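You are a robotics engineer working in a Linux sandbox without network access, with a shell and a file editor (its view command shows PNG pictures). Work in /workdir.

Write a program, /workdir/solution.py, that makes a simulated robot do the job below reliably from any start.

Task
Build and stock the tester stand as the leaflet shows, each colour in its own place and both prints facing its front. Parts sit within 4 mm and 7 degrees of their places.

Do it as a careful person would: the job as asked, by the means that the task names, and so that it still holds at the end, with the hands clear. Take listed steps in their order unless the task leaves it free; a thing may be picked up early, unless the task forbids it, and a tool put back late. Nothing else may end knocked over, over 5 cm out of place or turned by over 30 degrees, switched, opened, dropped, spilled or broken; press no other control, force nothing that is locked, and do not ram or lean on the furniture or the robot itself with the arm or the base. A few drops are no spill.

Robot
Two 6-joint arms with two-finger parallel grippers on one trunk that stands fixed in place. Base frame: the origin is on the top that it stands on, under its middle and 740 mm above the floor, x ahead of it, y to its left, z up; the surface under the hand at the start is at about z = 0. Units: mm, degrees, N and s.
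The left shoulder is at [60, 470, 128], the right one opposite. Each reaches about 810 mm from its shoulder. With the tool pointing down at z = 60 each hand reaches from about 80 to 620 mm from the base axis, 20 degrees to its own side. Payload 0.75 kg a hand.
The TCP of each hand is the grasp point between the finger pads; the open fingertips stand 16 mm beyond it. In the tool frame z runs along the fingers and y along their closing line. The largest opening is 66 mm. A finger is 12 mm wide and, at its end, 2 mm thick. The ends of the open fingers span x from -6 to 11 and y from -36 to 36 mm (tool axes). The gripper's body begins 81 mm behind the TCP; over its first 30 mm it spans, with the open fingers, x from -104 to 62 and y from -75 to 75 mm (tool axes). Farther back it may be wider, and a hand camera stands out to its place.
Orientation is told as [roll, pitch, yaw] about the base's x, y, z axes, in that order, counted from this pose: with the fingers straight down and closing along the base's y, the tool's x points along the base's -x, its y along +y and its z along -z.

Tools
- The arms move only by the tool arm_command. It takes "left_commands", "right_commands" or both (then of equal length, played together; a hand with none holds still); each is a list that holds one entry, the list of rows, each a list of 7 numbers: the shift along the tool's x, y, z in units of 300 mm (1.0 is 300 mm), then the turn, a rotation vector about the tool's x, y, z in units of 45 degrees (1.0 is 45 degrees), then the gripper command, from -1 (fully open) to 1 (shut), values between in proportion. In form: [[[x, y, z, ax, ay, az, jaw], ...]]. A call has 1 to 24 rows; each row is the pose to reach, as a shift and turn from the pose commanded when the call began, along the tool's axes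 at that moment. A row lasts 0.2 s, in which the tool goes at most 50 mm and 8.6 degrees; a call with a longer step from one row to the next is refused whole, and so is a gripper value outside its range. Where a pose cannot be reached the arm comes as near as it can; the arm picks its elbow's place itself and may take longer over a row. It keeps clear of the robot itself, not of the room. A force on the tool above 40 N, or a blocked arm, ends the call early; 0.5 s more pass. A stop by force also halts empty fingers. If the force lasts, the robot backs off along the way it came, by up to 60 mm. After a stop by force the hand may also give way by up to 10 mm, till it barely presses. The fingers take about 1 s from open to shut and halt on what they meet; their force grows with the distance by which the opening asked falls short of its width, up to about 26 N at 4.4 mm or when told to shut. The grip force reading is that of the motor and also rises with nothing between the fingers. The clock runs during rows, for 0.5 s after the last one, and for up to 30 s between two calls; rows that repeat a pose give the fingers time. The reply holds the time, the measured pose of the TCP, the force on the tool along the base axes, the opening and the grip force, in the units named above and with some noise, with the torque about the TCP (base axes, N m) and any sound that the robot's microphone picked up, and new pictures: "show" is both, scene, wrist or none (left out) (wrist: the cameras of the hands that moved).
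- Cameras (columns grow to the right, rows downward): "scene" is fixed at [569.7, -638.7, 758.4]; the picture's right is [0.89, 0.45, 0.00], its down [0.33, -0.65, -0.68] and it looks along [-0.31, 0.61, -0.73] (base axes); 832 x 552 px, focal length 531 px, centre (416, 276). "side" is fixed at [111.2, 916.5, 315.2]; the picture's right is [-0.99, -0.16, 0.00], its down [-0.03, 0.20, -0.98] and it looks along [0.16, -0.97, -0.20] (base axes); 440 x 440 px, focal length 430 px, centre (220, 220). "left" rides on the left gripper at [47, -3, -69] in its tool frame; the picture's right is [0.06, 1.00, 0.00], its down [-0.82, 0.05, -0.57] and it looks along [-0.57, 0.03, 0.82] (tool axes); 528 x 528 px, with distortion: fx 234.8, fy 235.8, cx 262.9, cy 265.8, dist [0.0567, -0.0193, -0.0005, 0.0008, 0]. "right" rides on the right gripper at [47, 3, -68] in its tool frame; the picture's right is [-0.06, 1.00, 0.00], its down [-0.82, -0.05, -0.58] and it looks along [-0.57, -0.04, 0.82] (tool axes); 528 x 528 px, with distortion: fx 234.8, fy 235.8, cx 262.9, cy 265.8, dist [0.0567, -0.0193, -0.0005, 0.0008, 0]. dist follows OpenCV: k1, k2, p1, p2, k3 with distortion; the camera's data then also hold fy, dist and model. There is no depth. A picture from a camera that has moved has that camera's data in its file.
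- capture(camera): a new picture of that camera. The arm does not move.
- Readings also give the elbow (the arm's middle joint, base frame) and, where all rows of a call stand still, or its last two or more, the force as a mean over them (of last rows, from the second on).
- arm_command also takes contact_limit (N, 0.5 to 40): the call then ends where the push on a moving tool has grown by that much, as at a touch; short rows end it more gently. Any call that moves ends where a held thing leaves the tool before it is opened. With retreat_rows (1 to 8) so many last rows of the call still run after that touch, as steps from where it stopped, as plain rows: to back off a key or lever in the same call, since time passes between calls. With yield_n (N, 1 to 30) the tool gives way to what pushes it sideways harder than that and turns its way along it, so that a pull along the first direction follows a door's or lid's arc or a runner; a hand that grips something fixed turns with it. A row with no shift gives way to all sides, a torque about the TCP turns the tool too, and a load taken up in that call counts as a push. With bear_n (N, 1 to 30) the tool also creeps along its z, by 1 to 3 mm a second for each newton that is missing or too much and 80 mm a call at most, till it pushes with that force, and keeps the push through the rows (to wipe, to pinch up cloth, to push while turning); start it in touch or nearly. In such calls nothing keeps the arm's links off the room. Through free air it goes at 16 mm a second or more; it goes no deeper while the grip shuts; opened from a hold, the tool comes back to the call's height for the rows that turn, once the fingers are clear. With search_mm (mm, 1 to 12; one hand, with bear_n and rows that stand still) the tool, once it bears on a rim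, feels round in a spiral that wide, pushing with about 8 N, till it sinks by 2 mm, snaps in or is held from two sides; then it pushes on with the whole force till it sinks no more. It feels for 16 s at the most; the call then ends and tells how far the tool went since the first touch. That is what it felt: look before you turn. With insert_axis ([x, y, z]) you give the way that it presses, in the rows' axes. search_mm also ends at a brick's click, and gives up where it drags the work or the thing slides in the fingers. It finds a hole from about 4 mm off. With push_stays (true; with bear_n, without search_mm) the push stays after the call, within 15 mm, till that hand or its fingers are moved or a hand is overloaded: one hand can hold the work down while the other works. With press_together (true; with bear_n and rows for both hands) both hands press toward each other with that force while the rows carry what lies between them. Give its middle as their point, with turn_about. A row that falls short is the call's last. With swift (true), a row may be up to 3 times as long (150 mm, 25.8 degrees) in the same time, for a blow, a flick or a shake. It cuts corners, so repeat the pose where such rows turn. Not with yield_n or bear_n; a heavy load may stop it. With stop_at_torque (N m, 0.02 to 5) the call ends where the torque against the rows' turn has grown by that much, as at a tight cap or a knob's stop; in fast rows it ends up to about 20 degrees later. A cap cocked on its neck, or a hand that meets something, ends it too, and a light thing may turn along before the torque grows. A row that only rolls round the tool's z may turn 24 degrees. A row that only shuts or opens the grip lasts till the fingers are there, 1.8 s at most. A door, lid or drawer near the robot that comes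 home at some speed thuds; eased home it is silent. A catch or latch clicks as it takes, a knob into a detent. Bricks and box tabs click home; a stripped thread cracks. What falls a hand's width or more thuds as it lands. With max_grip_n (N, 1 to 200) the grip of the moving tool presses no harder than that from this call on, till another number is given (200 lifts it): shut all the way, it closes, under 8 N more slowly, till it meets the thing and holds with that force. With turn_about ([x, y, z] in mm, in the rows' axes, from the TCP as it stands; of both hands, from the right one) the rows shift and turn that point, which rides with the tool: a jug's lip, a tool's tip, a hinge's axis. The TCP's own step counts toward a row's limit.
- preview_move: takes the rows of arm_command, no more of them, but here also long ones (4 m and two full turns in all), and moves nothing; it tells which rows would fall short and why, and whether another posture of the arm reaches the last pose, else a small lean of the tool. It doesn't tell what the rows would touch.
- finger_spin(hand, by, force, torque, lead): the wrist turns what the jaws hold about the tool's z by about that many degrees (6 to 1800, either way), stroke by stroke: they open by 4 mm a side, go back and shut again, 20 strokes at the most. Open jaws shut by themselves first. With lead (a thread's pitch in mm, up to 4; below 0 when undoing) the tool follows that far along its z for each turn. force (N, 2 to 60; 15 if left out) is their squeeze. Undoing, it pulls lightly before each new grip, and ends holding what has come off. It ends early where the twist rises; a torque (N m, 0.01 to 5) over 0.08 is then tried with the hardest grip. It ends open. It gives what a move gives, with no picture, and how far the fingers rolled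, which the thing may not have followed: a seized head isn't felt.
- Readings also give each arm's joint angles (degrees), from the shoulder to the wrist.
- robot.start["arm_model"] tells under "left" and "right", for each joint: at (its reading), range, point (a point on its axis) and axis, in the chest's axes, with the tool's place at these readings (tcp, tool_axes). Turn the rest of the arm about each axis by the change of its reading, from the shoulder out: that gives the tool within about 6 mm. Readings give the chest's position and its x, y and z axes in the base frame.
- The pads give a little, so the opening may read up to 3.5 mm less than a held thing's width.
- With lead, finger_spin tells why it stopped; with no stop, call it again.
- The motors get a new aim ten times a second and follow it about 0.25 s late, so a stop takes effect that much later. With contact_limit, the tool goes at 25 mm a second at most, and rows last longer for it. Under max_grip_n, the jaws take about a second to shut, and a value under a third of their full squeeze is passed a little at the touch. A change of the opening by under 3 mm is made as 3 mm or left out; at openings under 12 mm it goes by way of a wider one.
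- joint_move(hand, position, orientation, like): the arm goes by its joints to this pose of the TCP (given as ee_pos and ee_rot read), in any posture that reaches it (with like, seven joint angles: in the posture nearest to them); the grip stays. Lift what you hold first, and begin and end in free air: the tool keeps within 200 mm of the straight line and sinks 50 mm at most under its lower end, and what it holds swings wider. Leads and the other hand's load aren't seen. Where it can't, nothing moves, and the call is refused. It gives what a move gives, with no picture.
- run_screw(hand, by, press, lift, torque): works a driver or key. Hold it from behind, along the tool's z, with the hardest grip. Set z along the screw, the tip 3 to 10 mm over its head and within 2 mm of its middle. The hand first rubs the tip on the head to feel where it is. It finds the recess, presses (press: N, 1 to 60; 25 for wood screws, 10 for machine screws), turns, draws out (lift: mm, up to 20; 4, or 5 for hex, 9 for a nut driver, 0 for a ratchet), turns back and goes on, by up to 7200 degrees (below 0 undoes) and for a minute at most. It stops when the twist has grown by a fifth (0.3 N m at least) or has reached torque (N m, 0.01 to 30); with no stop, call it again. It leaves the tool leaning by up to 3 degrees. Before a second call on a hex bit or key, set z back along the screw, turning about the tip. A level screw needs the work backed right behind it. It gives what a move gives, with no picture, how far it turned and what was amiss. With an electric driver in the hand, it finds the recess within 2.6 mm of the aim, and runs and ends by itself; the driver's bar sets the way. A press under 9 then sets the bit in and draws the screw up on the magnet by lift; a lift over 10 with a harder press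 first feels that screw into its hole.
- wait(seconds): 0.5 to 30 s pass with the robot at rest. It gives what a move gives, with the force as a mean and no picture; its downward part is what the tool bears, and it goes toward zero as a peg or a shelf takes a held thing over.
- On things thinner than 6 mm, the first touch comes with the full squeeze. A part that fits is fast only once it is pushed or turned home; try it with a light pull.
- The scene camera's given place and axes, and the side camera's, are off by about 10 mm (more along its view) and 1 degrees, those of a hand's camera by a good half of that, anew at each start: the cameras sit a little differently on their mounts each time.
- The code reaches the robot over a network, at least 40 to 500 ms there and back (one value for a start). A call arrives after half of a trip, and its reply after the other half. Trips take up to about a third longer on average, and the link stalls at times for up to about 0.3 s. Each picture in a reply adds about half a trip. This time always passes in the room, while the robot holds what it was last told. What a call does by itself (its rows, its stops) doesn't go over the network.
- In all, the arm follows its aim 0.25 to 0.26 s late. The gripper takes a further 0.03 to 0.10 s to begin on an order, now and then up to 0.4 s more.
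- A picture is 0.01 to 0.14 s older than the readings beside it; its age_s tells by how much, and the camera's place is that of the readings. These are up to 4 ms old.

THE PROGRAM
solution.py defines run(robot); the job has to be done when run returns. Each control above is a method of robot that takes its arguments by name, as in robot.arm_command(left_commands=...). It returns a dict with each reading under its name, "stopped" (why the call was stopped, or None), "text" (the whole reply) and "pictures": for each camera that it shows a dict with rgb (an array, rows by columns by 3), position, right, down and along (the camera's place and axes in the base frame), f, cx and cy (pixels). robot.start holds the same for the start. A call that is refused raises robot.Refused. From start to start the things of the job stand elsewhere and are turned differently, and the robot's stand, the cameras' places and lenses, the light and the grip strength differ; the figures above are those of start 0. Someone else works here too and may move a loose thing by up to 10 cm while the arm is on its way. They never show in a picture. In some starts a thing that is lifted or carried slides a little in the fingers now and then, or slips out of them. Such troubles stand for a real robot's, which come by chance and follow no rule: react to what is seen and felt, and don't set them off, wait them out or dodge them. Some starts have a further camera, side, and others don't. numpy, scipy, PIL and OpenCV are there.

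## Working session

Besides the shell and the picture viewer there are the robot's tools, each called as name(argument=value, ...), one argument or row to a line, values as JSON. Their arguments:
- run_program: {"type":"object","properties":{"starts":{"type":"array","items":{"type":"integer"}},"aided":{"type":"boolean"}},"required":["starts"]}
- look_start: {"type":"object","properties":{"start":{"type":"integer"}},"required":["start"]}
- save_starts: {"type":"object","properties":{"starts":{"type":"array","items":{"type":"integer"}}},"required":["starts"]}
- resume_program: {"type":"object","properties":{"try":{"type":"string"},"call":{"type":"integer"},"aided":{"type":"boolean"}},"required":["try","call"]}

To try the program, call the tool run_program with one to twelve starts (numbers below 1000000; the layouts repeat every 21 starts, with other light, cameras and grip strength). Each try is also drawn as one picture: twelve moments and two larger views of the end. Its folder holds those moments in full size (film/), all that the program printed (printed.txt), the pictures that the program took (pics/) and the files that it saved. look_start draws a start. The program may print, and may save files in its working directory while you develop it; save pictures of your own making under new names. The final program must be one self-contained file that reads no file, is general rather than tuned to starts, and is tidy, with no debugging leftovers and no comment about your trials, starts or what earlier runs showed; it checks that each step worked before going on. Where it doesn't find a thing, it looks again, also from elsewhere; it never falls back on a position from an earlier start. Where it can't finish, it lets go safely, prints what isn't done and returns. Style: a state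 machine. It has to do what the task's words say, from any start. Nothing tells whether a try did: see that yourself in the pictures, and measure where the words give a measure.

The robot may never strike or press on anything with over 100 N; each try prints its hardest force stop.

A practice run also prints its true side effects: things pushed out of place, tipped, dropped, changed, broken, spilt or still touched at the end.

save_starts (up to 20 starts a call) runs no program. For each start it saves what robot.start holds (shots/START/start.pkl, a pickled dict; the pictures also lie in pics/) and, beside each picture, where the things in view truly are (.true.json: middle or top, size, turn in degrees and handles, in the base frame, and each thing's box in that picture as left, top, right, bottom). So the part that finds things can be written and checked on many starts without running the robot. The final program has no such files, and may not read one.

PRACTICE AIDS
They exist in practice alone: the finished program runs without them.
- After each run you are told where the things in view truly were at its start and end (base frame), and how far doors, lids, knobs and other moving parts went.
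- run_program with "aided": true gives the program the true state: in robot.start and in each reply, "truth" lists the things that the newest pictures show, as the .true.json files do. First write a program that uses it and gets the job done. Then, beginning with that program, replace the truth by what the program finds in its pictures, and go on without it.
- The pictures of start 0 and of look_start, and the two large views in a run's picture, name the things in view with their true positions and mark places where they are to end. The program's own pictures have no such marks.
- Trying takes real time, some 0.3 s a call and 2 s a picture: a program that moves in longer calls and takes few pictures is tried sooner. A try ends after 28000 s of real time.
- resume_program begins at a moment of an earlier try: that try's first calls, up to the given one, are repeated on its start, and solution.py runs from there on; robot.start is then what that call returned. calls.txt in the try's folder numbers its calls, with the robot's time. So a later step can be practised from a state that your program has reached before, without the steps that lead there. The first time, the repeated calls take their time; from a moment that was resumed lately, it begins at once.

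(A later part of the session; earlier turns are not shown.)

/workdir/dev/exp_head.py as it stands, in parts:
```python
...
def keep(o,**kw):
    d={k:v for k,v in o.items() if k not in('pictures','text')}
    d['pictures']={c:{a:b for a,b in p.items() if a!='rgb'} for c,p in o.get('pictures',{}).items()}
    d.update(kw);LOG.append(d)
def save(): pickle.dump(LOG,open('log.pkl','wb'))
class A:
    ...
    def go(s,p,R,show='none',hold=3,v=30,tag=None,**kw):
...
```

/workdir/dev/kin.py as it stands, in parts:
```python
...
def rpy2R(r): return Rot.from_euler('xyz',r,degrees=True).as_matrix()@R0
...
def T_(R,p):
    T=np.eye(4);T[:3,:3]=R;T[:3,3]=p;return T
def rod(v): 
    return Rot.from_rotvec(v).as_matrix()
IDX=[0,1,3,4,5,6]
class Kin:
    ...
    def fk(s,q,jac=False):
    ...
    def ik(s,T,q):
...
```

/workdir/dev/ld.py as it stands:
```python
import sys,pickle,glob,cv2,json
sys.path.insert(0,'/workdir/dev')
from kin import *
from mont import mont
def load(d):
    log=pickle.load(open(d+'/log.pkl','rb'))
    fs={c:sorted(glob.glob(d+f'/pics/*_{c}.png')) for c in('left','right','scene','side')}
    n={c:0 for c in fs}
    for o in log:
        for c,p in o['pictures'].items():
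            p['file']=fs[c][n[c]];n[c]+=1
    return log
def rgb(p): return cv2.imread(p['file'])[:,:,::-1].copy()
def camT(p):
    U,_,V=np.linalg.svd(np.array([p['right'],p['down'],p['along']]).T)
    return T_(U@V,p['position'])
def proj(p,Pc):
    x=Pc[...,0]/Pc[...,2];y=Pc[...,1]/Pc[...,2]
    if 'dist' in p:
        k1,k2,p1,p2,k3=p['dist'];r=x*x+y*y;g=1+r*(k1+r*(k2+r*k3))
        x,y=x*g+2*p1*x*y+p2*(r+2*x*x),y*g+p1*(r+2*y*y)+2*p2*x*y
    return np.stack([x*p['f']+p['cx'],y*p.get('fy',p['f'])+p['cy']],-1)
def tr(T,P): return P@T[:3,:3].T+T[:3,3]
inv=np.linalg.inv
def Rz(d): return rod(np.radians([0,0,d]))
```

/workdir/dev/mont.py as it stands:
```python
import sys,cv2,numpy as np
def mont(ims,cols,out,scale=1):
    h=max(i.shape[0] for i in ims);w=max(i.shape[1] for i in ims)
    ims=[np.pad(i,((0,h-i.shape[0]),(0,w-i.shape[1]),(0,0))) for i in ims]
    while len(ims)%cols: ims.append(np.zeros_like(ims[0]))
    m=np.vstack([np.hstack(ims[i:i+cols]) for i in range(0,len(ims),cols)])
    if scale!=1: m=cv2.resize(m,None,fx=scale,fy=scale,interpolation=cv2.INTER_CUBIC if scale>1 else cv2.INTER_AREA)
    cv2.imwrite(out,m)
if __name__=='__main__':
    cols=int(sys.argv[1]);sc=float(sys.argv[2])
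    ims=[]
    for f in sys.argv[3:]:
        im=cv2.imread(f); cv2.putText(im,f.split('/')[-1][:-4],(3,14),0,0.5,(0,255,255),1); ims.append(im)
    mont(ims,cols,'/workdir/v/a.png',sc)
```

View /workdir/v/a.png

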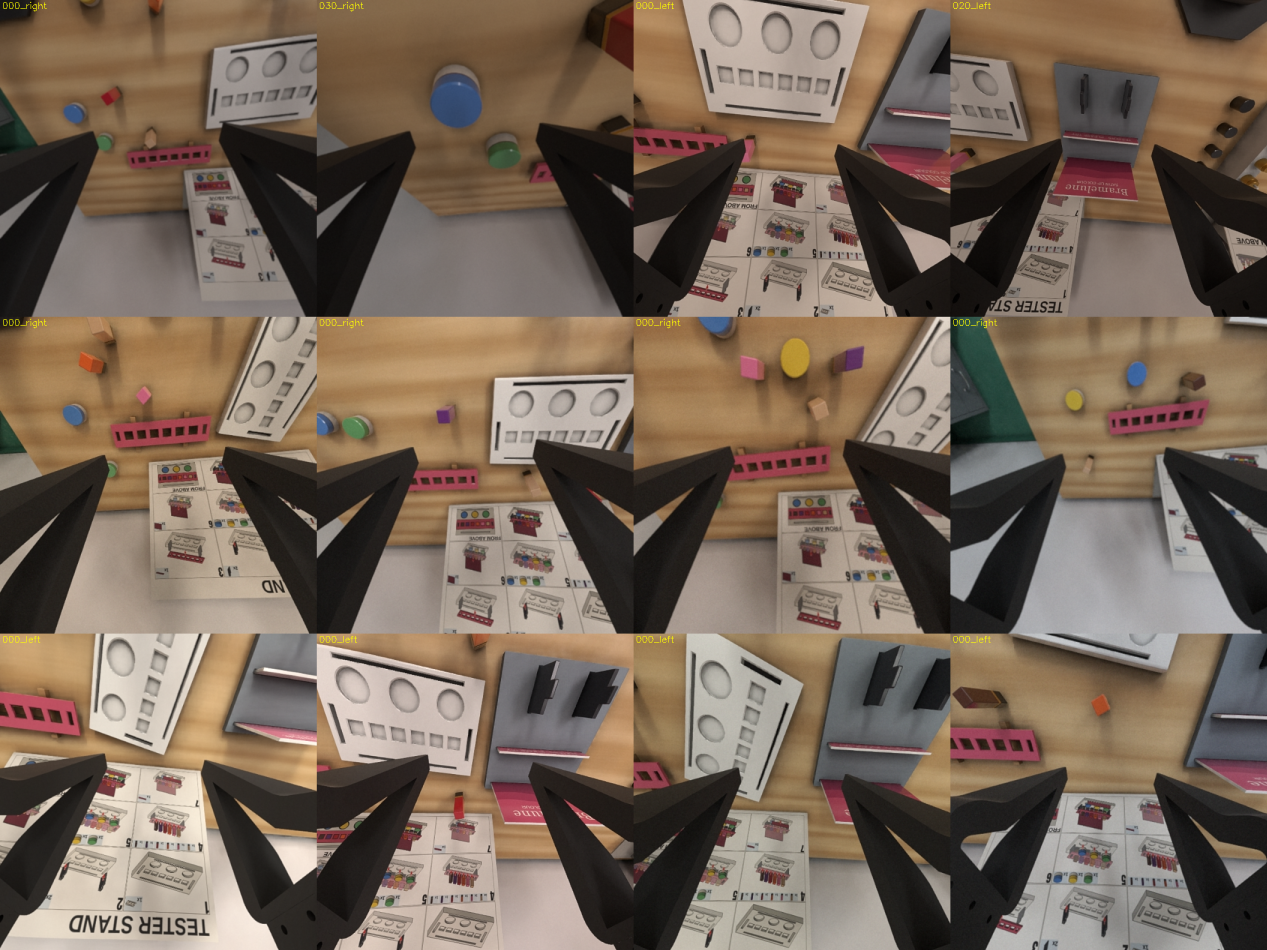

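```bash
cd /workdir; python3 - <<'E'
import sys;sys.path.insert(0,'/workdir/dev')
from ld import *
log=load('runs/005_start17')
ims=[]
for o in log:
    if o['tag']=='cal' and 'left' in o['pictures']:
        p=o['pictures']['left'];im=cv2.imread(p['file'])
        T=inv(camT(p))@T_(Rz(-92),[292,41,22])
        uv=proj(p,tr(T,np.array([[-116,-77,0],[116,-77,0],[116,77,0],[-116,77,0.]])))
        cv2.polylines(im,[uv.round().astype(np.int32)],True,(0,255,0),1)
        cv2.putText(im,p['file'][-12:-4],(3,14),0,0.5,(0,255,255),1)
        ims.append(im[:330])
mont(ims[:6],3,'v/a.png')
E
```

```text
(no output)
```

View /workdir/v/a.png

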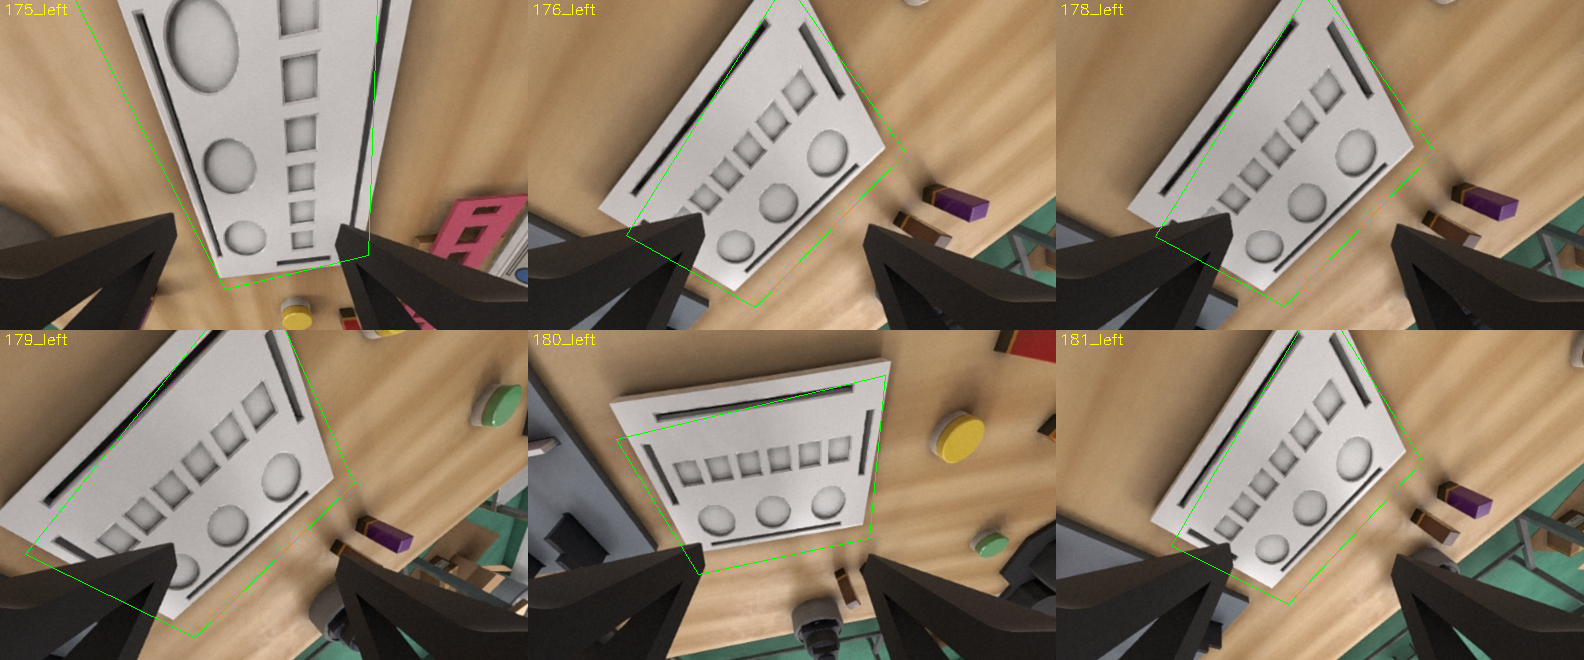

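```bash
cd /workdir; cat > dev/ef.py <<'E'
from ld import *
def seg(a,b,side,step=4,margin=2):
    a=np.array(a,float);b=np.array(b,float);L=np.linalg.norm(b-a);n=max(2,int((L-2*margin)/step))
    t=np.linspace(margin,L-margin,n)[:,None];d=(b-a)/L
    return np.hstack([a+t*d,np.tile(d,(n,1)),np.tile(side,(n,1))])
def rect(cx,cy,w,h,z,sg,step=4):
    c=[(cx-w/2,cy-h/2,z),(cx+w/2,cy-h/2,z),(cx+w/2,cy+h/2,z),(cx-w/2,cy+h/2,z)];s=[(0,1,0),(-1,0,0),(0,-1,0),(1,0,0)]
    return np.vstack([seg(c[i],c[(i+1)%4],sg*np.array(s[i],float),step) for i in range(4)])
def circ(cx,cy,r,z,sg,n=32):
    a=np.arange(n)*2*np.pi/n;c,s=np.cos(a),np.sin(a);o=0*a
    return np.stack([cx+r*c,cy+r*s,z+o,-s,c,o,-sg*c,-sg*s,o],1)
def ex(x): return T_(rod(x[3:]),x[:3])
def measure(p,ch,T,M,L,bad=None):
    Pc=tr(T,M[:,:3]);uv=proj(p,Pc);t=proj(p,tr(T,M[:,:3]+M[:,3:6]*.5))-uv;s=proj(p,tr(T,M[:,:3]+M[:,6:9]*.5))-uv
    n=np.stack([-t[:,1],t[:,0]],1);n/=np.linalg.norm(n,axis=1)[:,None];n*=np.sign((n*s).sum(1))[:,None]
    k=np.arange(-L-1,L+1.01,.5);pts=uv[:,None]+k[None,:,None]*n[:,None]
    pr=cv2.remap(ch,pts[...,0].astype('f4'),pts[...,1].astype('f4'),cv2.INTER_LINEAR,borderValue=np.nan)
    ok=np.isfinite(pr).all(1)&(Pc[:,2]>10)
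    if bad is not None: ok&=cv2.remap(bad,pts[...,0].astype('f4'),pts[...,1].astype('f4'),cv2.INTER_NEAREST).max(1)==0
    pr=np.nan_to_num(pr);g=pr[:,2:]-pr[:,:-2];kk=k[1:-1]
    i=np.argmax((g*np.exp(-(kk/L)**2*.5))[:,1:-1],1)+1;r=np.arange(len(g))
    a,b,c=g[r,i-1],g[r,i],g[r,i+1];d=np.clip((a-c)/(2*(a-2*b+c)-1e-9),-1,1)
    return uv+n*(kk[i]+d*.5)[:,None],n,ok&(b>2),b
def fit(p,ch,T,M,Ls=(30,20,12,8,5,3,2,2),bad=None):
    for L in Ls:
        e,n,ok,b=measure(p,ch,T,M,L,bad)
        f=lambda T:((proj(p,tr(T,M[ok,:3]))-e[ok])*n[ok]).sum(1)
        for it in range(4):
            r=f(T);J=np.stack([(f(T@ex(np.eye(6)[j]*h))-r)/h for j,h in enumerate([.01]*3+[1e-4]*3)],1)
            w=1/(1+(r/max(.4,L/6))**2)
            T=T@ex(-np.linalg.solve(J.T@(J*w[:,None])+np.diag([.01]*3+[100]*3),J.T@(w*r)))
    return T,f(T),ok,e
def fingers(im):
    m=(cv2.GaussianBlur(im,(0,0),1).max(2)<70).astype('u1');m[:190]=0
    m=cv2.morphologyEx(m,cv2.MORPH_OPEN,np.ones((9,9),'u1'))
    return cv2.dilate(m,np.ones((7,7),'u1'))
def rectify(p,im,T,w,h,z,s):
    X,Y=np.meshgrid((np.arange(w*s)+.5)/s-w/2,h/2-(np.arange(h*s)+.5)/s)
    uv=proj(p,tr(T,np.stack([X,Y,X*0+z],-1))).astype('f4')
    return cv2.remap(im,uv[...,0],uv[...,1],cv2.INTER_CUBIC)
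E
python3 - <<'E'
import sys;sys.path.insert(0,'/workdir/dev')
from ef import *
outs=[]
for n in ('000','014'):
    f=f'runs/004_start13/pics/{n}_left';p=json.load(open(f+'.json'));im=cv2.imread(f+'.png')
    T=inv(camT(p))@T_(Rz(-90),[313,9,0])
    g=cv2.GaussianBlur(im.astype('f4'),(0,0),1)
    ch=(g[...,0]-g[...,2]*0.6)
    M=rect(0,0,232,154,22,1)
    T,r,ok,e=fit(p,cv2.GaussianBlur(ch,(0,0),2),T,M,(40,30,20,12,8),fingers(im))
    T,r,ok,e=fit(p,ch,T,M,(5,3,2),fingers(im))
    print(ok.sum(),np.median(abs(r)),inv(T)[:3,3])
    o=rectify(p,im,T,250,170,22,3)
    for x in range(-120,121,10): cv2.line(o,(int((x+125)*3),0),(int((x+125)*3),8 if x%50 else 18),(0,255,0),1)
    for y in range(-80,81,10): cv2.line(o,(0,int((85-y)*3)),(8 if y%50 else 18,int((85-y)*3)),(0,255,0),1)
    outs.append(o)
mont(outs,2,'v/a.png')
E
```

```text
134 0.061486775284533536 [-14.04 -17.71 284.92]
116 0.07034191730083394 [ 13.68 -79.6  179.83]
```

View /workdir/v/a.png

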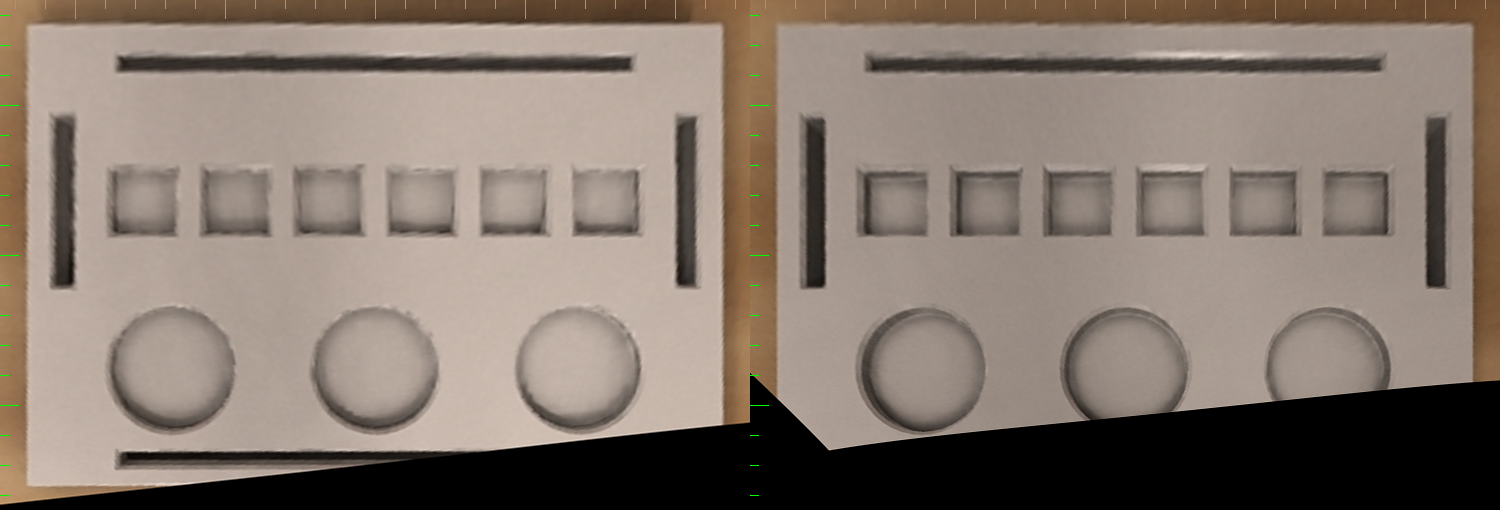

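```bash
cd /workdir; cat > dev/cal1.py <<'E'
from ef import *
OUT=rect(0,0,232,154,22,1)
SL=np.vstack([rect(0,64,172,5.5,21.4,-1),rect(0,-68,172,5.5,21.4,-1),rect(-104,18,7.5,57.5,21.4,-1),rect(104,18,7.5,57.5,21.4,-1)])
SQ=np.vstack([rect(-77.5+31*i,18,22.5,22.5,21.4,-1) for i in range(6)]+[circ(x,-38,21,21.4,-1) for x in(-68,0,68)])
FULL=np.vstack([OUT,SL,SQ])
def plfit(p,im,T,coarse=True):
    g=cv2.GaussianBlur(im.astype('f4'),(0,0),.8);bad=fingers(im)
    ch=(g[...,0]-g[...,2]*0.6)
    if coarse: T,r,ok,e=fit(p,cv2.GaussianBlur(ch,(0,0),2),T,OUT,(45,35,25,20,12,8),bad)
    T,r,ok,e=fit(p,g[...,0],T,np.vstack([OUT,SL]),(8,5,3),bad)
    T,r,ok,e=fit(p,g[...,0],T,FULL,(3,2,2),bad)
    return T,r,ok
if __name__=='__main__':
  res={}
  for d,W in(('runs/005_start13',T_(Rz(-90),[313,9,0])),('runs/005_start17',T_(Rz(-92),[292,41,0]))):
    log=load(d)
    for h in('left','right'):
        k=Kin(log[0],h);data=[];prev=None
        for o in log:
            if o['tag']=='cal' and h in o['pictures']:
                p=o['pictures'][h];im=cv2.imread(p['file'])
                T,r,ok=plfit(p,im,inv(camT(p))@W)
                good=(abs(r)<.7).mean()
                C=W@inv(T);Tt=T_(rpy2R(o[h+'_ee_rot']),o[h+'_ee_pos'])
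                if good>.7: data.append((o,C,camT(p),Tt))
                else: print('bad',p['file'],good)
        res[d,h]=(k,data)
  pickle.dump(res,open('/tmp/cal1.pkl','wb'))
E
python3 dev/cal1.py; cat > dev/cal2.py <<'E'
from ef import *
from scipy.optimize import least_squares
res=pickle.load(open('/tmp/cal1.pkl','rb'))
def lg(T): return np.r_[T[:3,3],Rot.from_matrix(T[:3,:3]).as_rotvec(degrees=True)]
for (d,h),(k,data) in res.items():
    print(d,h,len(data))
    X=[inv(Tt)@Cr for o,C,Cr,Tt in data];X0=T_(Rot.from_matrix([x[:3,:3] for x in X]).mean().as_matrix(),np.mean([x[:3,3] for x in X],0))
    print(' mount sd',np.std([lg(inv(X0)@x) for x in X],0))
    qs=[k.ik(Cr@inv(X0),np.array(o[h+'_joint angles'])[IDX]) for o,C,Cr,Tt in data]
    def grav(q):
        T,J,A,P=k.fk(q,True);out=np.zeros(6)
        for j in range(6):
            for m,c,first in((0.8,(P[1]+P[2])/2,1),(0.8,(P[2]+P[4])/2,2),(1.0,P[5],4)):
                if j<=first: out[j]+=A[j]@np.cross((c-P[j])/1000,[0,0,-9.8*m])
        return out
    G=[grav(q) for q in qs]
    for mode in (0,1,2):
        def f(x):
            r=[]
            for (o,C,Cr,Tt),q,g in zip(data,qs,G):
                dq=x[6:12]+(x[15:21]*g if mode>0 else 0)+(x[21:27]*np.clip((o['qc']-q-[0,0,-.4,0,.1,0])/.15,-1,1) if mode>1 else 0)
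                Cp=T_(Rz(x[14]),[x[12],x[13],0])@k.fk(q+dq)@X0@ex(np.r_[x[:3],np.radians(x[3:6])])
                E=inv(Cp)@C; Pt=T_(np.eye(3),[0,0,150]); r.append(lg(inv(Pt)@E@Pt)*[1,1,1,3,3,3])
            return np.r_[np.ravel(r),x[:3]/10,x[3:6]/1,x[6:12]/3,x[12:14]/.3,x[14]/.02,x[15:21]/1,x[21:27]/.5]
        s=least_squares(f,np.zeros(27),loss='soft_l1');x=s.x
        r=f(x)[:6*len(data)].reshape(-1,6)/[1,1,1,3,3,3]
        print('  mode',mode,'rms',r.std(0),'mount',x[:6],'off',x[6:12],'\n      comp',x[15:21],'bl',x[21:27],'base',x[12:15])
E
python3 dev/cal2.py
```

```text
bad runs/005_start13/pics/178_left.png 0.6604477611940298
bad runs/005_start13/pics/350_right.png 0.6876310272536688
bad runs/005_start13/pics/351_right.png 0.5505050505050505
bad runs/005_start13/pics/352_right.png 0.6296296296296297
bad runs/005_start13/pics/361_right.png 0.375968992248062
bad runs/005_start13/pics/362_right.png 0.6199186991869918
bad runs/005_start13/pics/364_right.png 0.6432432432432432
bad runs/005_start13/pics/366_right.png 0.6220302375809935
bad runs/005_start13/pics/368_right.png 0.4743202416918429
bad runs/005_start13/pics/369_right.png 0.6776061776061776
bad runs/005_start13/pics/370_right.png 0.4551971326164875
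bad runs/005_start13/pics/371_right.png 0.6924882629107981
bad runs/005_start13/pics/372_right.png 0.6908665105386417
bad runs/005_start17/pics/182_left.png 0.6966292134831461
bad runs/005_start17/pics/185_left.png 0.6179337231968811
bad runs/005_start17/pics/188_left.png 0.6308068459657702
bad runs/005_start17/pics/189_left.png 0.6133004926108374
bad runs/005_start17/pics/355_right.png 0.41605839416058393
bad runs/005_start17/pics/360_right.png 0.509915014164306
bad runs/005_start17/pics/361_right.png 0.4183381088825215
bad runs/005_start17/pics/365_right.png 0.7
bad runs/005_start17/pics/374_right.png 0.6926229508196722
bad runs/005_start17/pics/375_right.png 0.6483516483516484
runs/005_start13 left 21
 mount sd [0.29 0.29 0.18 0.05 0.04 0.04]
  mode 0 rms [0.44 0.3  0.32 0.13 0.14 0.07] mount [ 0.38 -4.73 -9.57 -0.79  0.08 -0.23] off [ 0.27  0.84 -1.15 -0.72  1.06  2.63] 
      comp [0. 0. 0. 0. 0. 0.] bl [0. 0. 0. 0. 0. 0.] base [ 0.16 -0.15 -0.01]
  mode 1 rms [0.38 0.28 0.26 0.13 0.15 0.08] mount [  0.44  -4.37 -10.11  -0.8    0.05  -0.24] off [ 0.27  1.08 -1.34 -0.75  1.02  2.62] 
      comp [-0.   -0.02  0.04 -0.33 -0.01  0.  ] bl [0. 0. 0. 0. 0. 0.] base [ 0.1  -0.05 -0.  ]
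  mode 2 rms [0.37 0.28 0.26 0.13 0.15 0.08] mount [  0.45  -4.41 -10.03  -0.8    0.05  -0.24] off [ 0.27  1.06 -1.25 -0.75  1.03  2.62] 
      comp [-0.   -0.02  0.02 -0.34  0.01  0.  ] bl [-0.01 -0.01 -0.   -0.01 -0.01 -0.01] base [ 0.11 -0.06 -0.  ]
runs/005_start13 right 10
 mount sd [0.6  0.33 0.23 0.05 0.04 0.04]
  mode 0 rms [0.24 0.17 0.18 0.1  0.14 0.06] mount [ 0.55 -1.42 18.99 -0.54  0.01  0.26] off [-0.46 -0.07  0.19  1.05 -0.29  2.37] 
      comp [0. 0. 0. 0. 0. 0.] bl [0. 0. 0. 0. 0. 0.] base [-0.  0. -0.]
  mode 1 rms [0.24 0.17 0.16 0.09 0.13 0.05] mount [ 0.52 -1.57 19.2  -0.52  0.    0.26] off [-0.47 -0.08 -0.28  1.05 -0.26  2.37] 
      comp [-0.    0.    0.1   0.1   0.15  0.  ] bl [0. 0. 0. 0. 0. 0.] base [-0.01 -0.   -0.  ]
  mode 2 rms [0.28 0.18 0.16 0.09 0.12 0.05] mount [ 0.56 -1.59 19.24 -0.51  0.01  0.27] off [-0.46 -0.02 -0.17  1.08 -0.22  2.37] 
      comp [ 0.   -0.01  0.07  0.13  0.03  0.  ] bl [-0.   -0.01  0.    0.03  0.03 -0.01] base [-0.01 -0.01 -0.  ]
runs/005_start17 left 18
 mount sd [0.29 0.32 0.24 0.03 0.05 0.04]
  mode 0 rms [0.62 0.43 0.67 0.22 0.19 0.17] mount [ 1.    1.98 -3.27 -0.42  0.67  0.07] off [-1.98 -0.03 -0.53  4.08  2.05  3.66] 
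      comp [0. 0. 0. 0. 0. 0.] bl [0. 0. 0. 0. 0. 0.] base [ 0.1   0.07 -0.  ]
  mode 1 rms [0.58 0.44 0.5  0.18 0.2  0.17] mount [ 1.15  2.29 -3.42 -0.38  0.66  0.06] off [-2.01 -0.78 -0.34  4.13  1.99  3.61] 
      comp [ 0.    0.08  0.   -0.02 -0.48  0.  ] bl [0. 0. 0. 0. 0. 0.] base [ 0.14 -0.02 -0.  ]
  mode 2 rms [0.58 0.42 0.5  0.18 0.19 0.17] mount [ 1.19  2.46 -3.65 -0.37  0.67  0.07] off [-2.01 -0.81 -0.22  4.13  1.97  3.53] 
      comp [ 0.    0.09 -0.02 -0.04 -0.55  0.  ] bl [ 0.03  0.01 -0.01  0.03  0.   -0.06] base [ 0.12 -0.01 -0.  ]
runs/005_start17 right 16
 mount sd [0.73 0.6  0.33 0.06 0.05 0.04]
  mode 0 rms [1.25 1.2  0.96 0.17 0.23 0.11] mount [-1.96  7.92 -5.04 -0.28 -0.63 -0.2 ] off [ 1.12  1.69 -2.25 -4.33  2.19  1.26] 
      comp [0. 0. 0. 0. 0. 0.] bl [0. 0. 0. 0. 0. 0.] base [0.11 0.14 0.  ]
  mode 1 rms [1.03 0.95 0.55 0.15 0.22 0.1 ] mount [-2.21  8.42 -5.83 -0.25 -0.63 -0.2 ] off [ 1.1   3.08  1.93 -4.36  1.89  1.23] 
      comp [-0.   -0.15 -0.99 -0.43  1.24  0.  ] bl [0. 0. 0. 0. 0. 0.] base [0.05 0.04 0.  ]
  mode 2 rms [0.96 0.96 0.52 0.15 0.21 0.1 ] mount [-2.29  8.25 -5.68 -0.27 -0.63 -0.2 ] off [ 1.08  2.96  2.1  -4.35  1.98  1.21] 
      comp [-0.   -0.14 -1.04 -0.44  1.06 -0.  ] bl [-0.01 -0.04 -0.11  0.03 -0.04 -0.01] base [0.05 0.03 0.  ]
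```

```bash
cd /workdir
cat > dev/exp2.py <<'E'
def run(robot):
    keep(robot.start,hand=None,tag='start')
    L=A(robot,'left');R=A(robot,'right')
    rng=np.random.default_rng(1)
    tr={t['name']:t for t in robot.start['truth']};pl=tr['tester plinth']['centre']
    for X,Y,sg in((L,R,1),(R,L,-1)):
        Y.go([280,-sg*350,280],rpy2R([0,0,0]))
        X.go([300,sg*150,280],rpy2R([0,-55,0]))
        for j in(-1,-0.4,0.2,0.8,1,-1):
            X.j=j;X.go(X.p,X.R,show='wrist',hold=8,tag='fing')
        X.go([300,sg*100,200],rpy2R([0,0,0]))
        n=0
        while n<12:
            rpy=[rng.uniform(-20,20),rng.uniform(-15,25),rng.uniform(-120,120)]
            Rm=rpy2R(rpy);z=rng.uniform(110,220)
            al=Rm@np.array([-0.57,0,0.82])*0.6-Rm@np.array([-0.82,0,-0.57])*0.25
            cam=np.array([pl[0],pl[1],22])-al/-al[2]*(z+68-22)
            p=cam-Rm@[47,0,-68]+rng.normal(0,15,3)
            w=p-Rm[:,2]*200-[60,sg*470,128]
            if np.linalg.norm(w)>585 or p[0]>440 or p[0]<170 or p[2]<110 or (p[1]>110 and p[2]<160): continue
            n+=1
            X.go(p,Rm,show='wrist',tag='cal')
        X.go([300,sg*100,220],rpy2R([0,0,0]))
    R.go([260,-200,250],rpy2R([0,0,90]));R.go([260,-130,250],rpy2R([0,-75,90]))
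    for j in (-1,1):
      L.j=j
      for yaw in (0,-30,-60,-90,-120,-150,30,60):
        L.go([260,130,200],rpy2R([0,0,yaw]),hold=5);R.go(R.p,R.R,show='wrist',tag='hull',hold=0);keep(robot.capture(camera='right'),tag='hull',hand='right')
        if j==1 and yaw==-90: break
    L.j=-1
    R.go([260,-200,250],rpy2R([0,0,90]));R.go([280,-350,280],rpy2R([0,0,0]))
    L.go([260,130,200],rpy2R([0,0,0]))
    for p,r in [([313,9,55],[0,0,0]),([380,80,55],[0,0,0]),([330,100,50],[0,10,-90]),([260,200,200],[0,0,0]),([260,300,230],[0,0,0]),([330,300,200],[0,0,0]),([262,270,110],[0,-10,-90]),([262,300,110],[0,0,0]),([340,260,130],[0,0,-90]),([300,300,250],[0,0,0])]:
        L.go(p,rpy2R(r),show='wrist',tag='part')
    for p,r in [([470,-200,170],[0,0,0]),([480,-260,70],[0,0,0]),([468,-270,60],[0,0,-90]),([468,-270,130],[0,0,0]),([391,-243,105],[0,0,30]),([391,-243,105],[0,-25,30]),([325,-412,130],[0,0,0]),([325,-412,60],[0,-25,0])]:
        R.go(p,rpy2R(r),show='wrist',tag='part')
    save()
E
cat dev/kin.py dev/exp_head.py dev/exp2.py > solution.py
python3 - <<'E'
import sys;sys.path.insert(0,'/workdir/dev')
from ld import *
log=load('runs/005_start13')
ims=[cv2.convertScaleAbs(cv2.imread(o['pictures']['left']['file']),alpha=3)[200:] for o in log if o['tag']=='fing' and 'left' in o['pictures']]
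print([(o['left_finger_gap'],o['jaw']) for o in log if o['tag']=='fing' and 'left' in o['pictures']])
mont([ims[0],ims[2],ims[4]],3,'v/a.png')
E
```

```text
[(65.9, -1), (45.9, -0.4), (25.9, 0.2), (5.9, 0.8), (0.0, 1), (65.9, -1)]
```

run_program(
  starts=[34],
  aided=true,
)

```text
start 34: the program ran to its end; ended at 229 s after 105 calls; force stops 0; side effects: none; picture: runs/006_start34/film.png
truly, at the start (base frame, mm): tester plinth middle [313.0, 9.0, 11.0], turned -90.0 degrees; side panel middle [266.0, 340.0, 38.0], turned -90.0 degrees; side panel middle [266.0, 260.0, 38.0], turned -90.0 degrees; header card middle [431.0, 300.0, 72.0], turned -90.0 degrees; front strip middle [356.0, 300.0, 22.0], turned -90.0 degrees; lipstick deck middle [468.0, -201.0, 17.0], turned -90.0 degrees; beige lipstick middle [391.0, -243.0, 37.0], turned -150.0 degrees; pink lipstick middle [450.0, -39.0, 37.0], turned 8.0 degrees; orange lipstick middle [169.0, -207.0, 37.0], turned -124.0 degrees; red lipstick middle [291.0, -309.0, 37.0], turned -67.0 degrees; purple lipstick middle [94.0, 30.0, 37.0], turned -50.0 degrees; brown lipstick middle [165.0, -2.0, 37.0], turned -144.0 degrees; green balm pot middle [404.0, -369.0, 14.0], turned 130.0 degrees; yellow balm pot middle [141.0, -315.0, 14.0], turned 53.0 degrees; blue balm pot middle [325.0, -412.0, 14.0], turned 26.0 degrees; wooden rest middle [468.0, -201.0, 7.0], turned -90.0 degrees
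truly, at the end (base frame, mm): tester plinth middle [313.0, 9.0, 11.0], turned -90.0 degrees; side panel middle [266.0, 340.0, 38.0], turned -90.0 degrees; side panel middle [266.0, 260.0, 38.0], turned -90.0 degrees; header card middle [431.0, 300.0, 72.0], turned -90.0 degrees; front strip middle [356.0, 300.0, 22.0], turned -90.0 degrees; lipstick deck middle [468.0, -201.0, 17.0], turned -90.0 degrees; beige lipstick middle [391.0, -243.0, 37.0], turned -150.0 degrees; pink lipstick middle [450.0, -39.0, 37.0], turned 8.0 degrees; orange lipstick middle [119.0, -227.0, 37.0], turned -157.0 degrees; red lipstick middle [291.0, -309.0, 37.0], turned -67.0 degrees; purple lipstick middle [94.0, 30.0, 37.0], turned -50.0 degrees; brown lipstick middle [165.0, -2.0, 37.0], turned -144.0 degrees; green balm pot middle [404.0, -369.0, 14.0], turned 130.0 degrees; yellow balm pot middle [141.0, -315.0, 14.0], turned 53.0 degrees; blue balm pot middle [325.0, -412.0, 14.0], turned 26.0 degrees; wooden rest middle [468.0, -201.0, 7.0], turned -90.0 degrees
```

View /workdir/v/a.png

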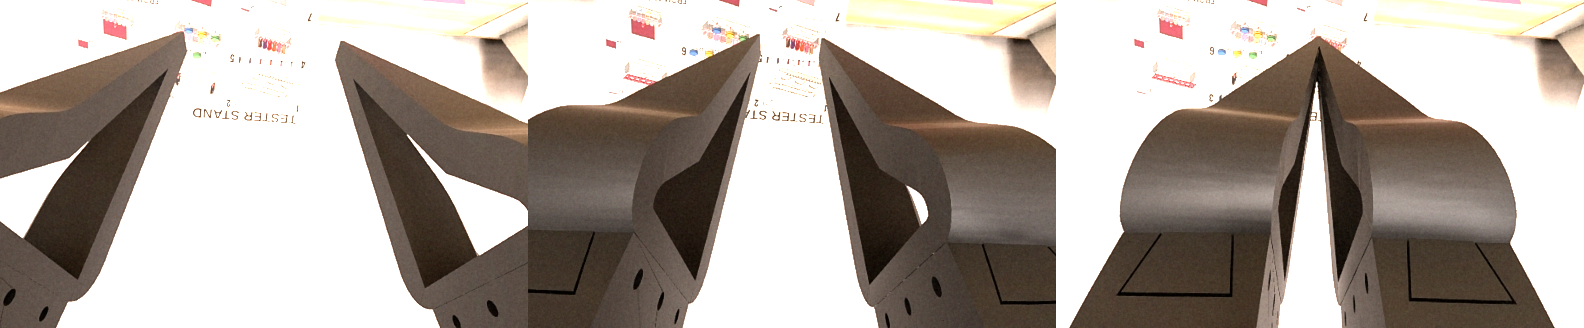

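```bash
cd /workdir; python3 - <<'E'
import sys;sys.path.insert(0,'/workdir/dev')
from ld import *
log=load('runs/006_start34')
ims=[cv2.convertScaleAbs(cv2.rotate(cv2.imread(o['pictures']['right']['file']),cv2.ROTATE_180),alpha=1.8)[80:,100:440] for o in log if o['tag']=='hull' and 'right' in o['pictures']]
print(len(ims))
mont([ims[i] for i in (0,3,len(ims)-4,len(ims)-1)],4,'v/a.png')
ims=[cv2.convertScaleAbs(cv2.imread(o['pictures'][o['hand']]['file']),alpha=1.3)[:300] for o in log if o['tag']=='part']
mont([ims[i] for i in (1,2,4,6,7,11,12,14,16)],3,'v/b.png')
E
```

```text
24
```

View /workdir/v/a.png

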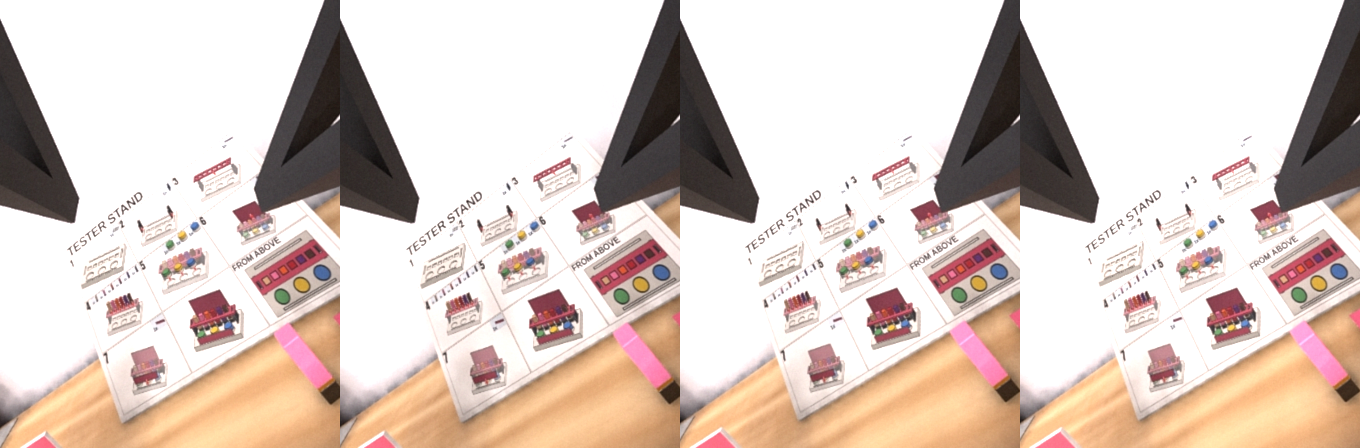

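View /workdir/v/b.png

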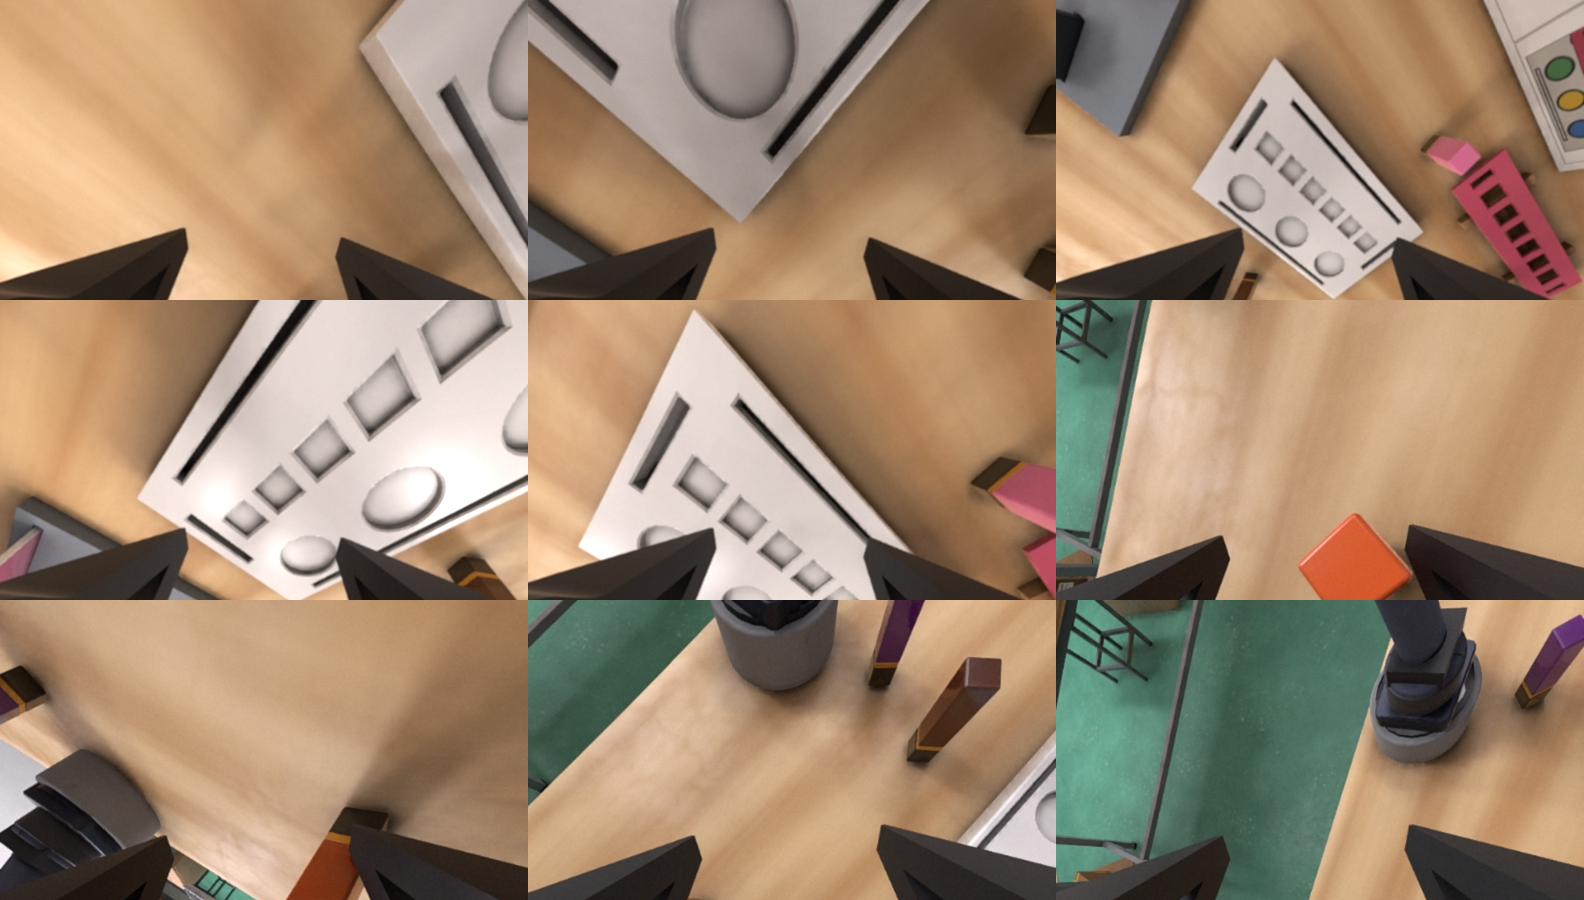

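```bash
cd /workdir; cat > /tmp/a.py <<'E'
import sys;sys.path.insert(0,'/workdir/dev')
from ld import *
for d in ('runs/005_start13','runs/005_start17'):
  log=load(d)
  for h in('left','right'):
    k=Kin(log[0],h);prev=None;D=[]
    for o in log:
        if o['hand']!=h: continue
        q=np.array(o[h+'_joint angles'])[IDX]
        if prev is not None and o['tag']=='cal': D.append((q,q-prev,o['qc']-q,np.array(o[h+'_contact_force'])))
        prev=q
    print(d,h)
    for j in range(6):
        up=[l[j] for q,m,l,f in D if m[j]>2];dn=[l[j] for q,m,l,f in D if m[j]<-2]
        print('  j',j,'up %.2f+-%.2f  down %.2f+-%.2f'%(np.mean(up),np.std(up),np.mean(dn),np.std(dn)), end=' |')
        if j==2: print()
    print()
    if h=='left' and d[-2:]=='13':
        for q,m,l,f in D[:16]: print(q,m.round(0),l,f)
log=load('runs/005_start17')
for j in (1,2):
  print([(round(o['qc'][j],2),o['right_joint angles'][IDX[j]]) for o in log if o['tag']==f'j{j}' and o['hand']=='right'].__repr__().replace('np.float64',''))
E
python3 /tmp/a.py
```

```text
runs/005_start13 left
  j 0 up -0.06+-0.13  down -0.01+-0.13 |  j 1 up 0.48+-0.62  down -0.85+-0.26 |  j 2 up 0.28+-0.50  down -0.62+-0.65 |
  j 3 up 0.20+-0.11  down 0.08+-0.15 |  j 4 up 0.33+-0.40  down -0.22+-0.45 |  j 5 up 0.21+-0.28  down -2.30+-6.64 |
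[ 62.6  28.5  66.5   0.1  79.  -47.2] [   6.   12.   -8.    0.  -11. -104.] [-0.04  0.35  0.03  0.2  -0.21 -0.34] [-4.   5.7 -1.4]
[54.3 22.4 75.4 12.  71.9 87.7] [ -8.  -6.   9.  12.  -7. 135.] [-0.23 -0.9   0.11  0.37  0.1   0.13] [ 5.6 -6.5  0.6]
[53.2 38.3 48.  11.7 97.3 98.6] [ -1.  16. -27.  -0.  25.  11.] [-0.04  0.67 -0.77  0.12  0.33  0.39] [-6.   7.7 -2.9]
[ 52.8  32.2  64.6   9.5  82.4 153.9] [ -0.  -6.  17.  -2. -15.  55.] [ 0.13 -1.16  0.28 -0.09 -0.11  0.49] [ 5.6 -7.5  1.4]
[49.5 42.8 48.9 22.  96.1 65.9] [ -3.  11. -16.  12.  14. -88.] [-0.07  0.72 -0.91  0.35  0.6  -0.11] [-5.9  6.3 -1.5]
[65.5 21.6 71.2 -2.6 76.7 86. ] [ 16. -21.  22. -25. -19.  20.] [-0.08 -0.93  0.59 -0.07 -0.62  0.08] [ 1.9 -6.   0.6]
[45.8 33.6 53.3 17.8 94.2 77.9] [-20.  12. -18.  20.  18.  -8.] [ 0.18  0.86 -1.08  0.14  0.55  0.08] [-5.3  6.  -3.3]
[ 71.3  30.2  69.9 -17.5  76.4  43.8] [ 26.  -3.  17. -35. -18. -34.] [-0.17 -1.03  0.44  0.17 -0.39 -0.27] [ 3.  -9.1  1.2]
[ 63.3  37.9  47.7  -8.3  96.1 103.9] [ -8.   8. -22.   9.  20.  60.] [-0.05  0.51 -0.29  0.09  0.1   0.25] [-4.   8.6 -2.4]
[ 52.7   5.3 103.7  16.8  51.1 118.4] [-11. -33.  56.  25. -45.  14.] [ 0.09 -0.32 -0.11  0.29 -0.19  0.13] [ 4.7 -5.1  0.5]
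[ 60.9  26.7  70.5   0.6  80.6 151.2] [  8.  21. -33. -16.  29.  33.] [ 0.13  0.69 -0.91 -0.06  0.5   0.33] [-3.5  6.2 -1.8]
[45.8 17.5 78.4 22.7 74.3 88.6] [-15.  -9.   8.  22.  -6. -63.] [ 0.14 -1.03 -0.27  0.09  0.09 -0.36] [ 1.7 -1.2 -2.5]
[ 56.5   8.4  97.8   9.3  56.2 105.9] [ 11.  -9.  19. -13. -18.  17.] [ 0.11 -0.59 -0.02 -0.03  0.21  0.52] [ 4.5 -5.5  1.1]
[ 69.3  13.2  77.4  -8.   80.7 121.6] [ 13.   5. -20. -17.  24.  16.] [-0.24  1.55 -2.06  0.26  1.13 -0.44] [-3.   5.8 -3.1]
[ 70.1  22.1  65.6 -12.5  86.5  35.7] [  1.   9. -12.  -4.   6. -86.] [-0.16  0.46 -0.29  0.3  -0.03 -0.3 ] [-1.9  6.9 -3. ]
[ 50.3  32.9  55.5  19.   89.8 111.2] [-20.  11. -10.  32.   3.  76.] [-0.16 -0.12  0.53  0.18 -0.43 -0.07] [ 1.8 -2.9  1. ]
runs/005_start13 right
  j 0 up 4.97+-3.58  down 2.50+-2.59 |  j 1 up 0.40+-9.97  down 7.86+-7.58 |  j 2 up -15.17+-15.13  down -3.51+-18.55 |
  j 3 up -9.04+-7.36  down -9.34+-6.37 |  j 4 up 5.18+-13.05  down 12.08+-13.75 |  j 5 up -12.83+-54.70  down -37.05+-18.73 |
runs/005_start17 left
  j 0 up -8.58+-11.51  down 10.75+-11.70 |  j 1 up -9.45+-16.50  down 8.37+-12.00 |  j 2 up -17.62+-24.16  down 16.67+-31.92 |
  j 3 up -16.05+-18.65  down 13.86+-22.70 |  j 4 up -7.99+-19.24  down 18.25+-13.31 |  j 5 up -154.93+-37.88  down -124.59+-61.29 |
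runs/005_start17 right
  j 0 up 0.01+-2.65  down -0.58+-2.41 |  j 1 up -2.55+-6.06  down 4.66+-8.36 |  j 2 up -7.65+-15.48  down 4.37+-11.62 |
  j 3 up -2.22+-4.37  down -1.60+-4.13 |  j 4 up 0.21+-9.83  down 9.05+-15.49 |  j 5 up -6.66+-50.07  down -22.26+-27.16 |
[((16.54), 16.5), ((16.84), 16.7), ((17.14), 16.8), ((17.44), 17.2), ((17.74), 17.4), ((18.04), 17.5), ((18.34), 18.2), ((18.64), 18.4), ((19.24), 19.0), ((18.94), 19.0), ((18.64), 19.0), ((18.34), 19.0), ((18.04), 19.0), ((17.74), 19.0), ((17.44), 18.8), ((17.14), 18.3), ((16.84), 18.3), ((16.54), 17.8), ((16.24), 17.5), ((15.74), 17.2), ((15.24), 16.8), ((16.24), 16.7)]
[((74.0), 73.6), ((74.3), 73.9), ((74.6), 74.2), ((74.9), 74.5), ((75.2), 75.0), ((75.5), 75.6), ((75.8), 75.7), ((76.1), 76.0), ((76.7), 76.4), ((76.4), 76.4), ((76.1), 76.2), ((75.8), 75.8), ((75.5), 75.6), ((75.2), 75.4), ((74.9), 75.0), ((74.6), 74.5), ((74.3), 74.4), ((74.0), 74.2), ((73.7), 73.5), ((73.2), 73.4), ((72.7), 72.8), ((73.7), 72.8)]
```

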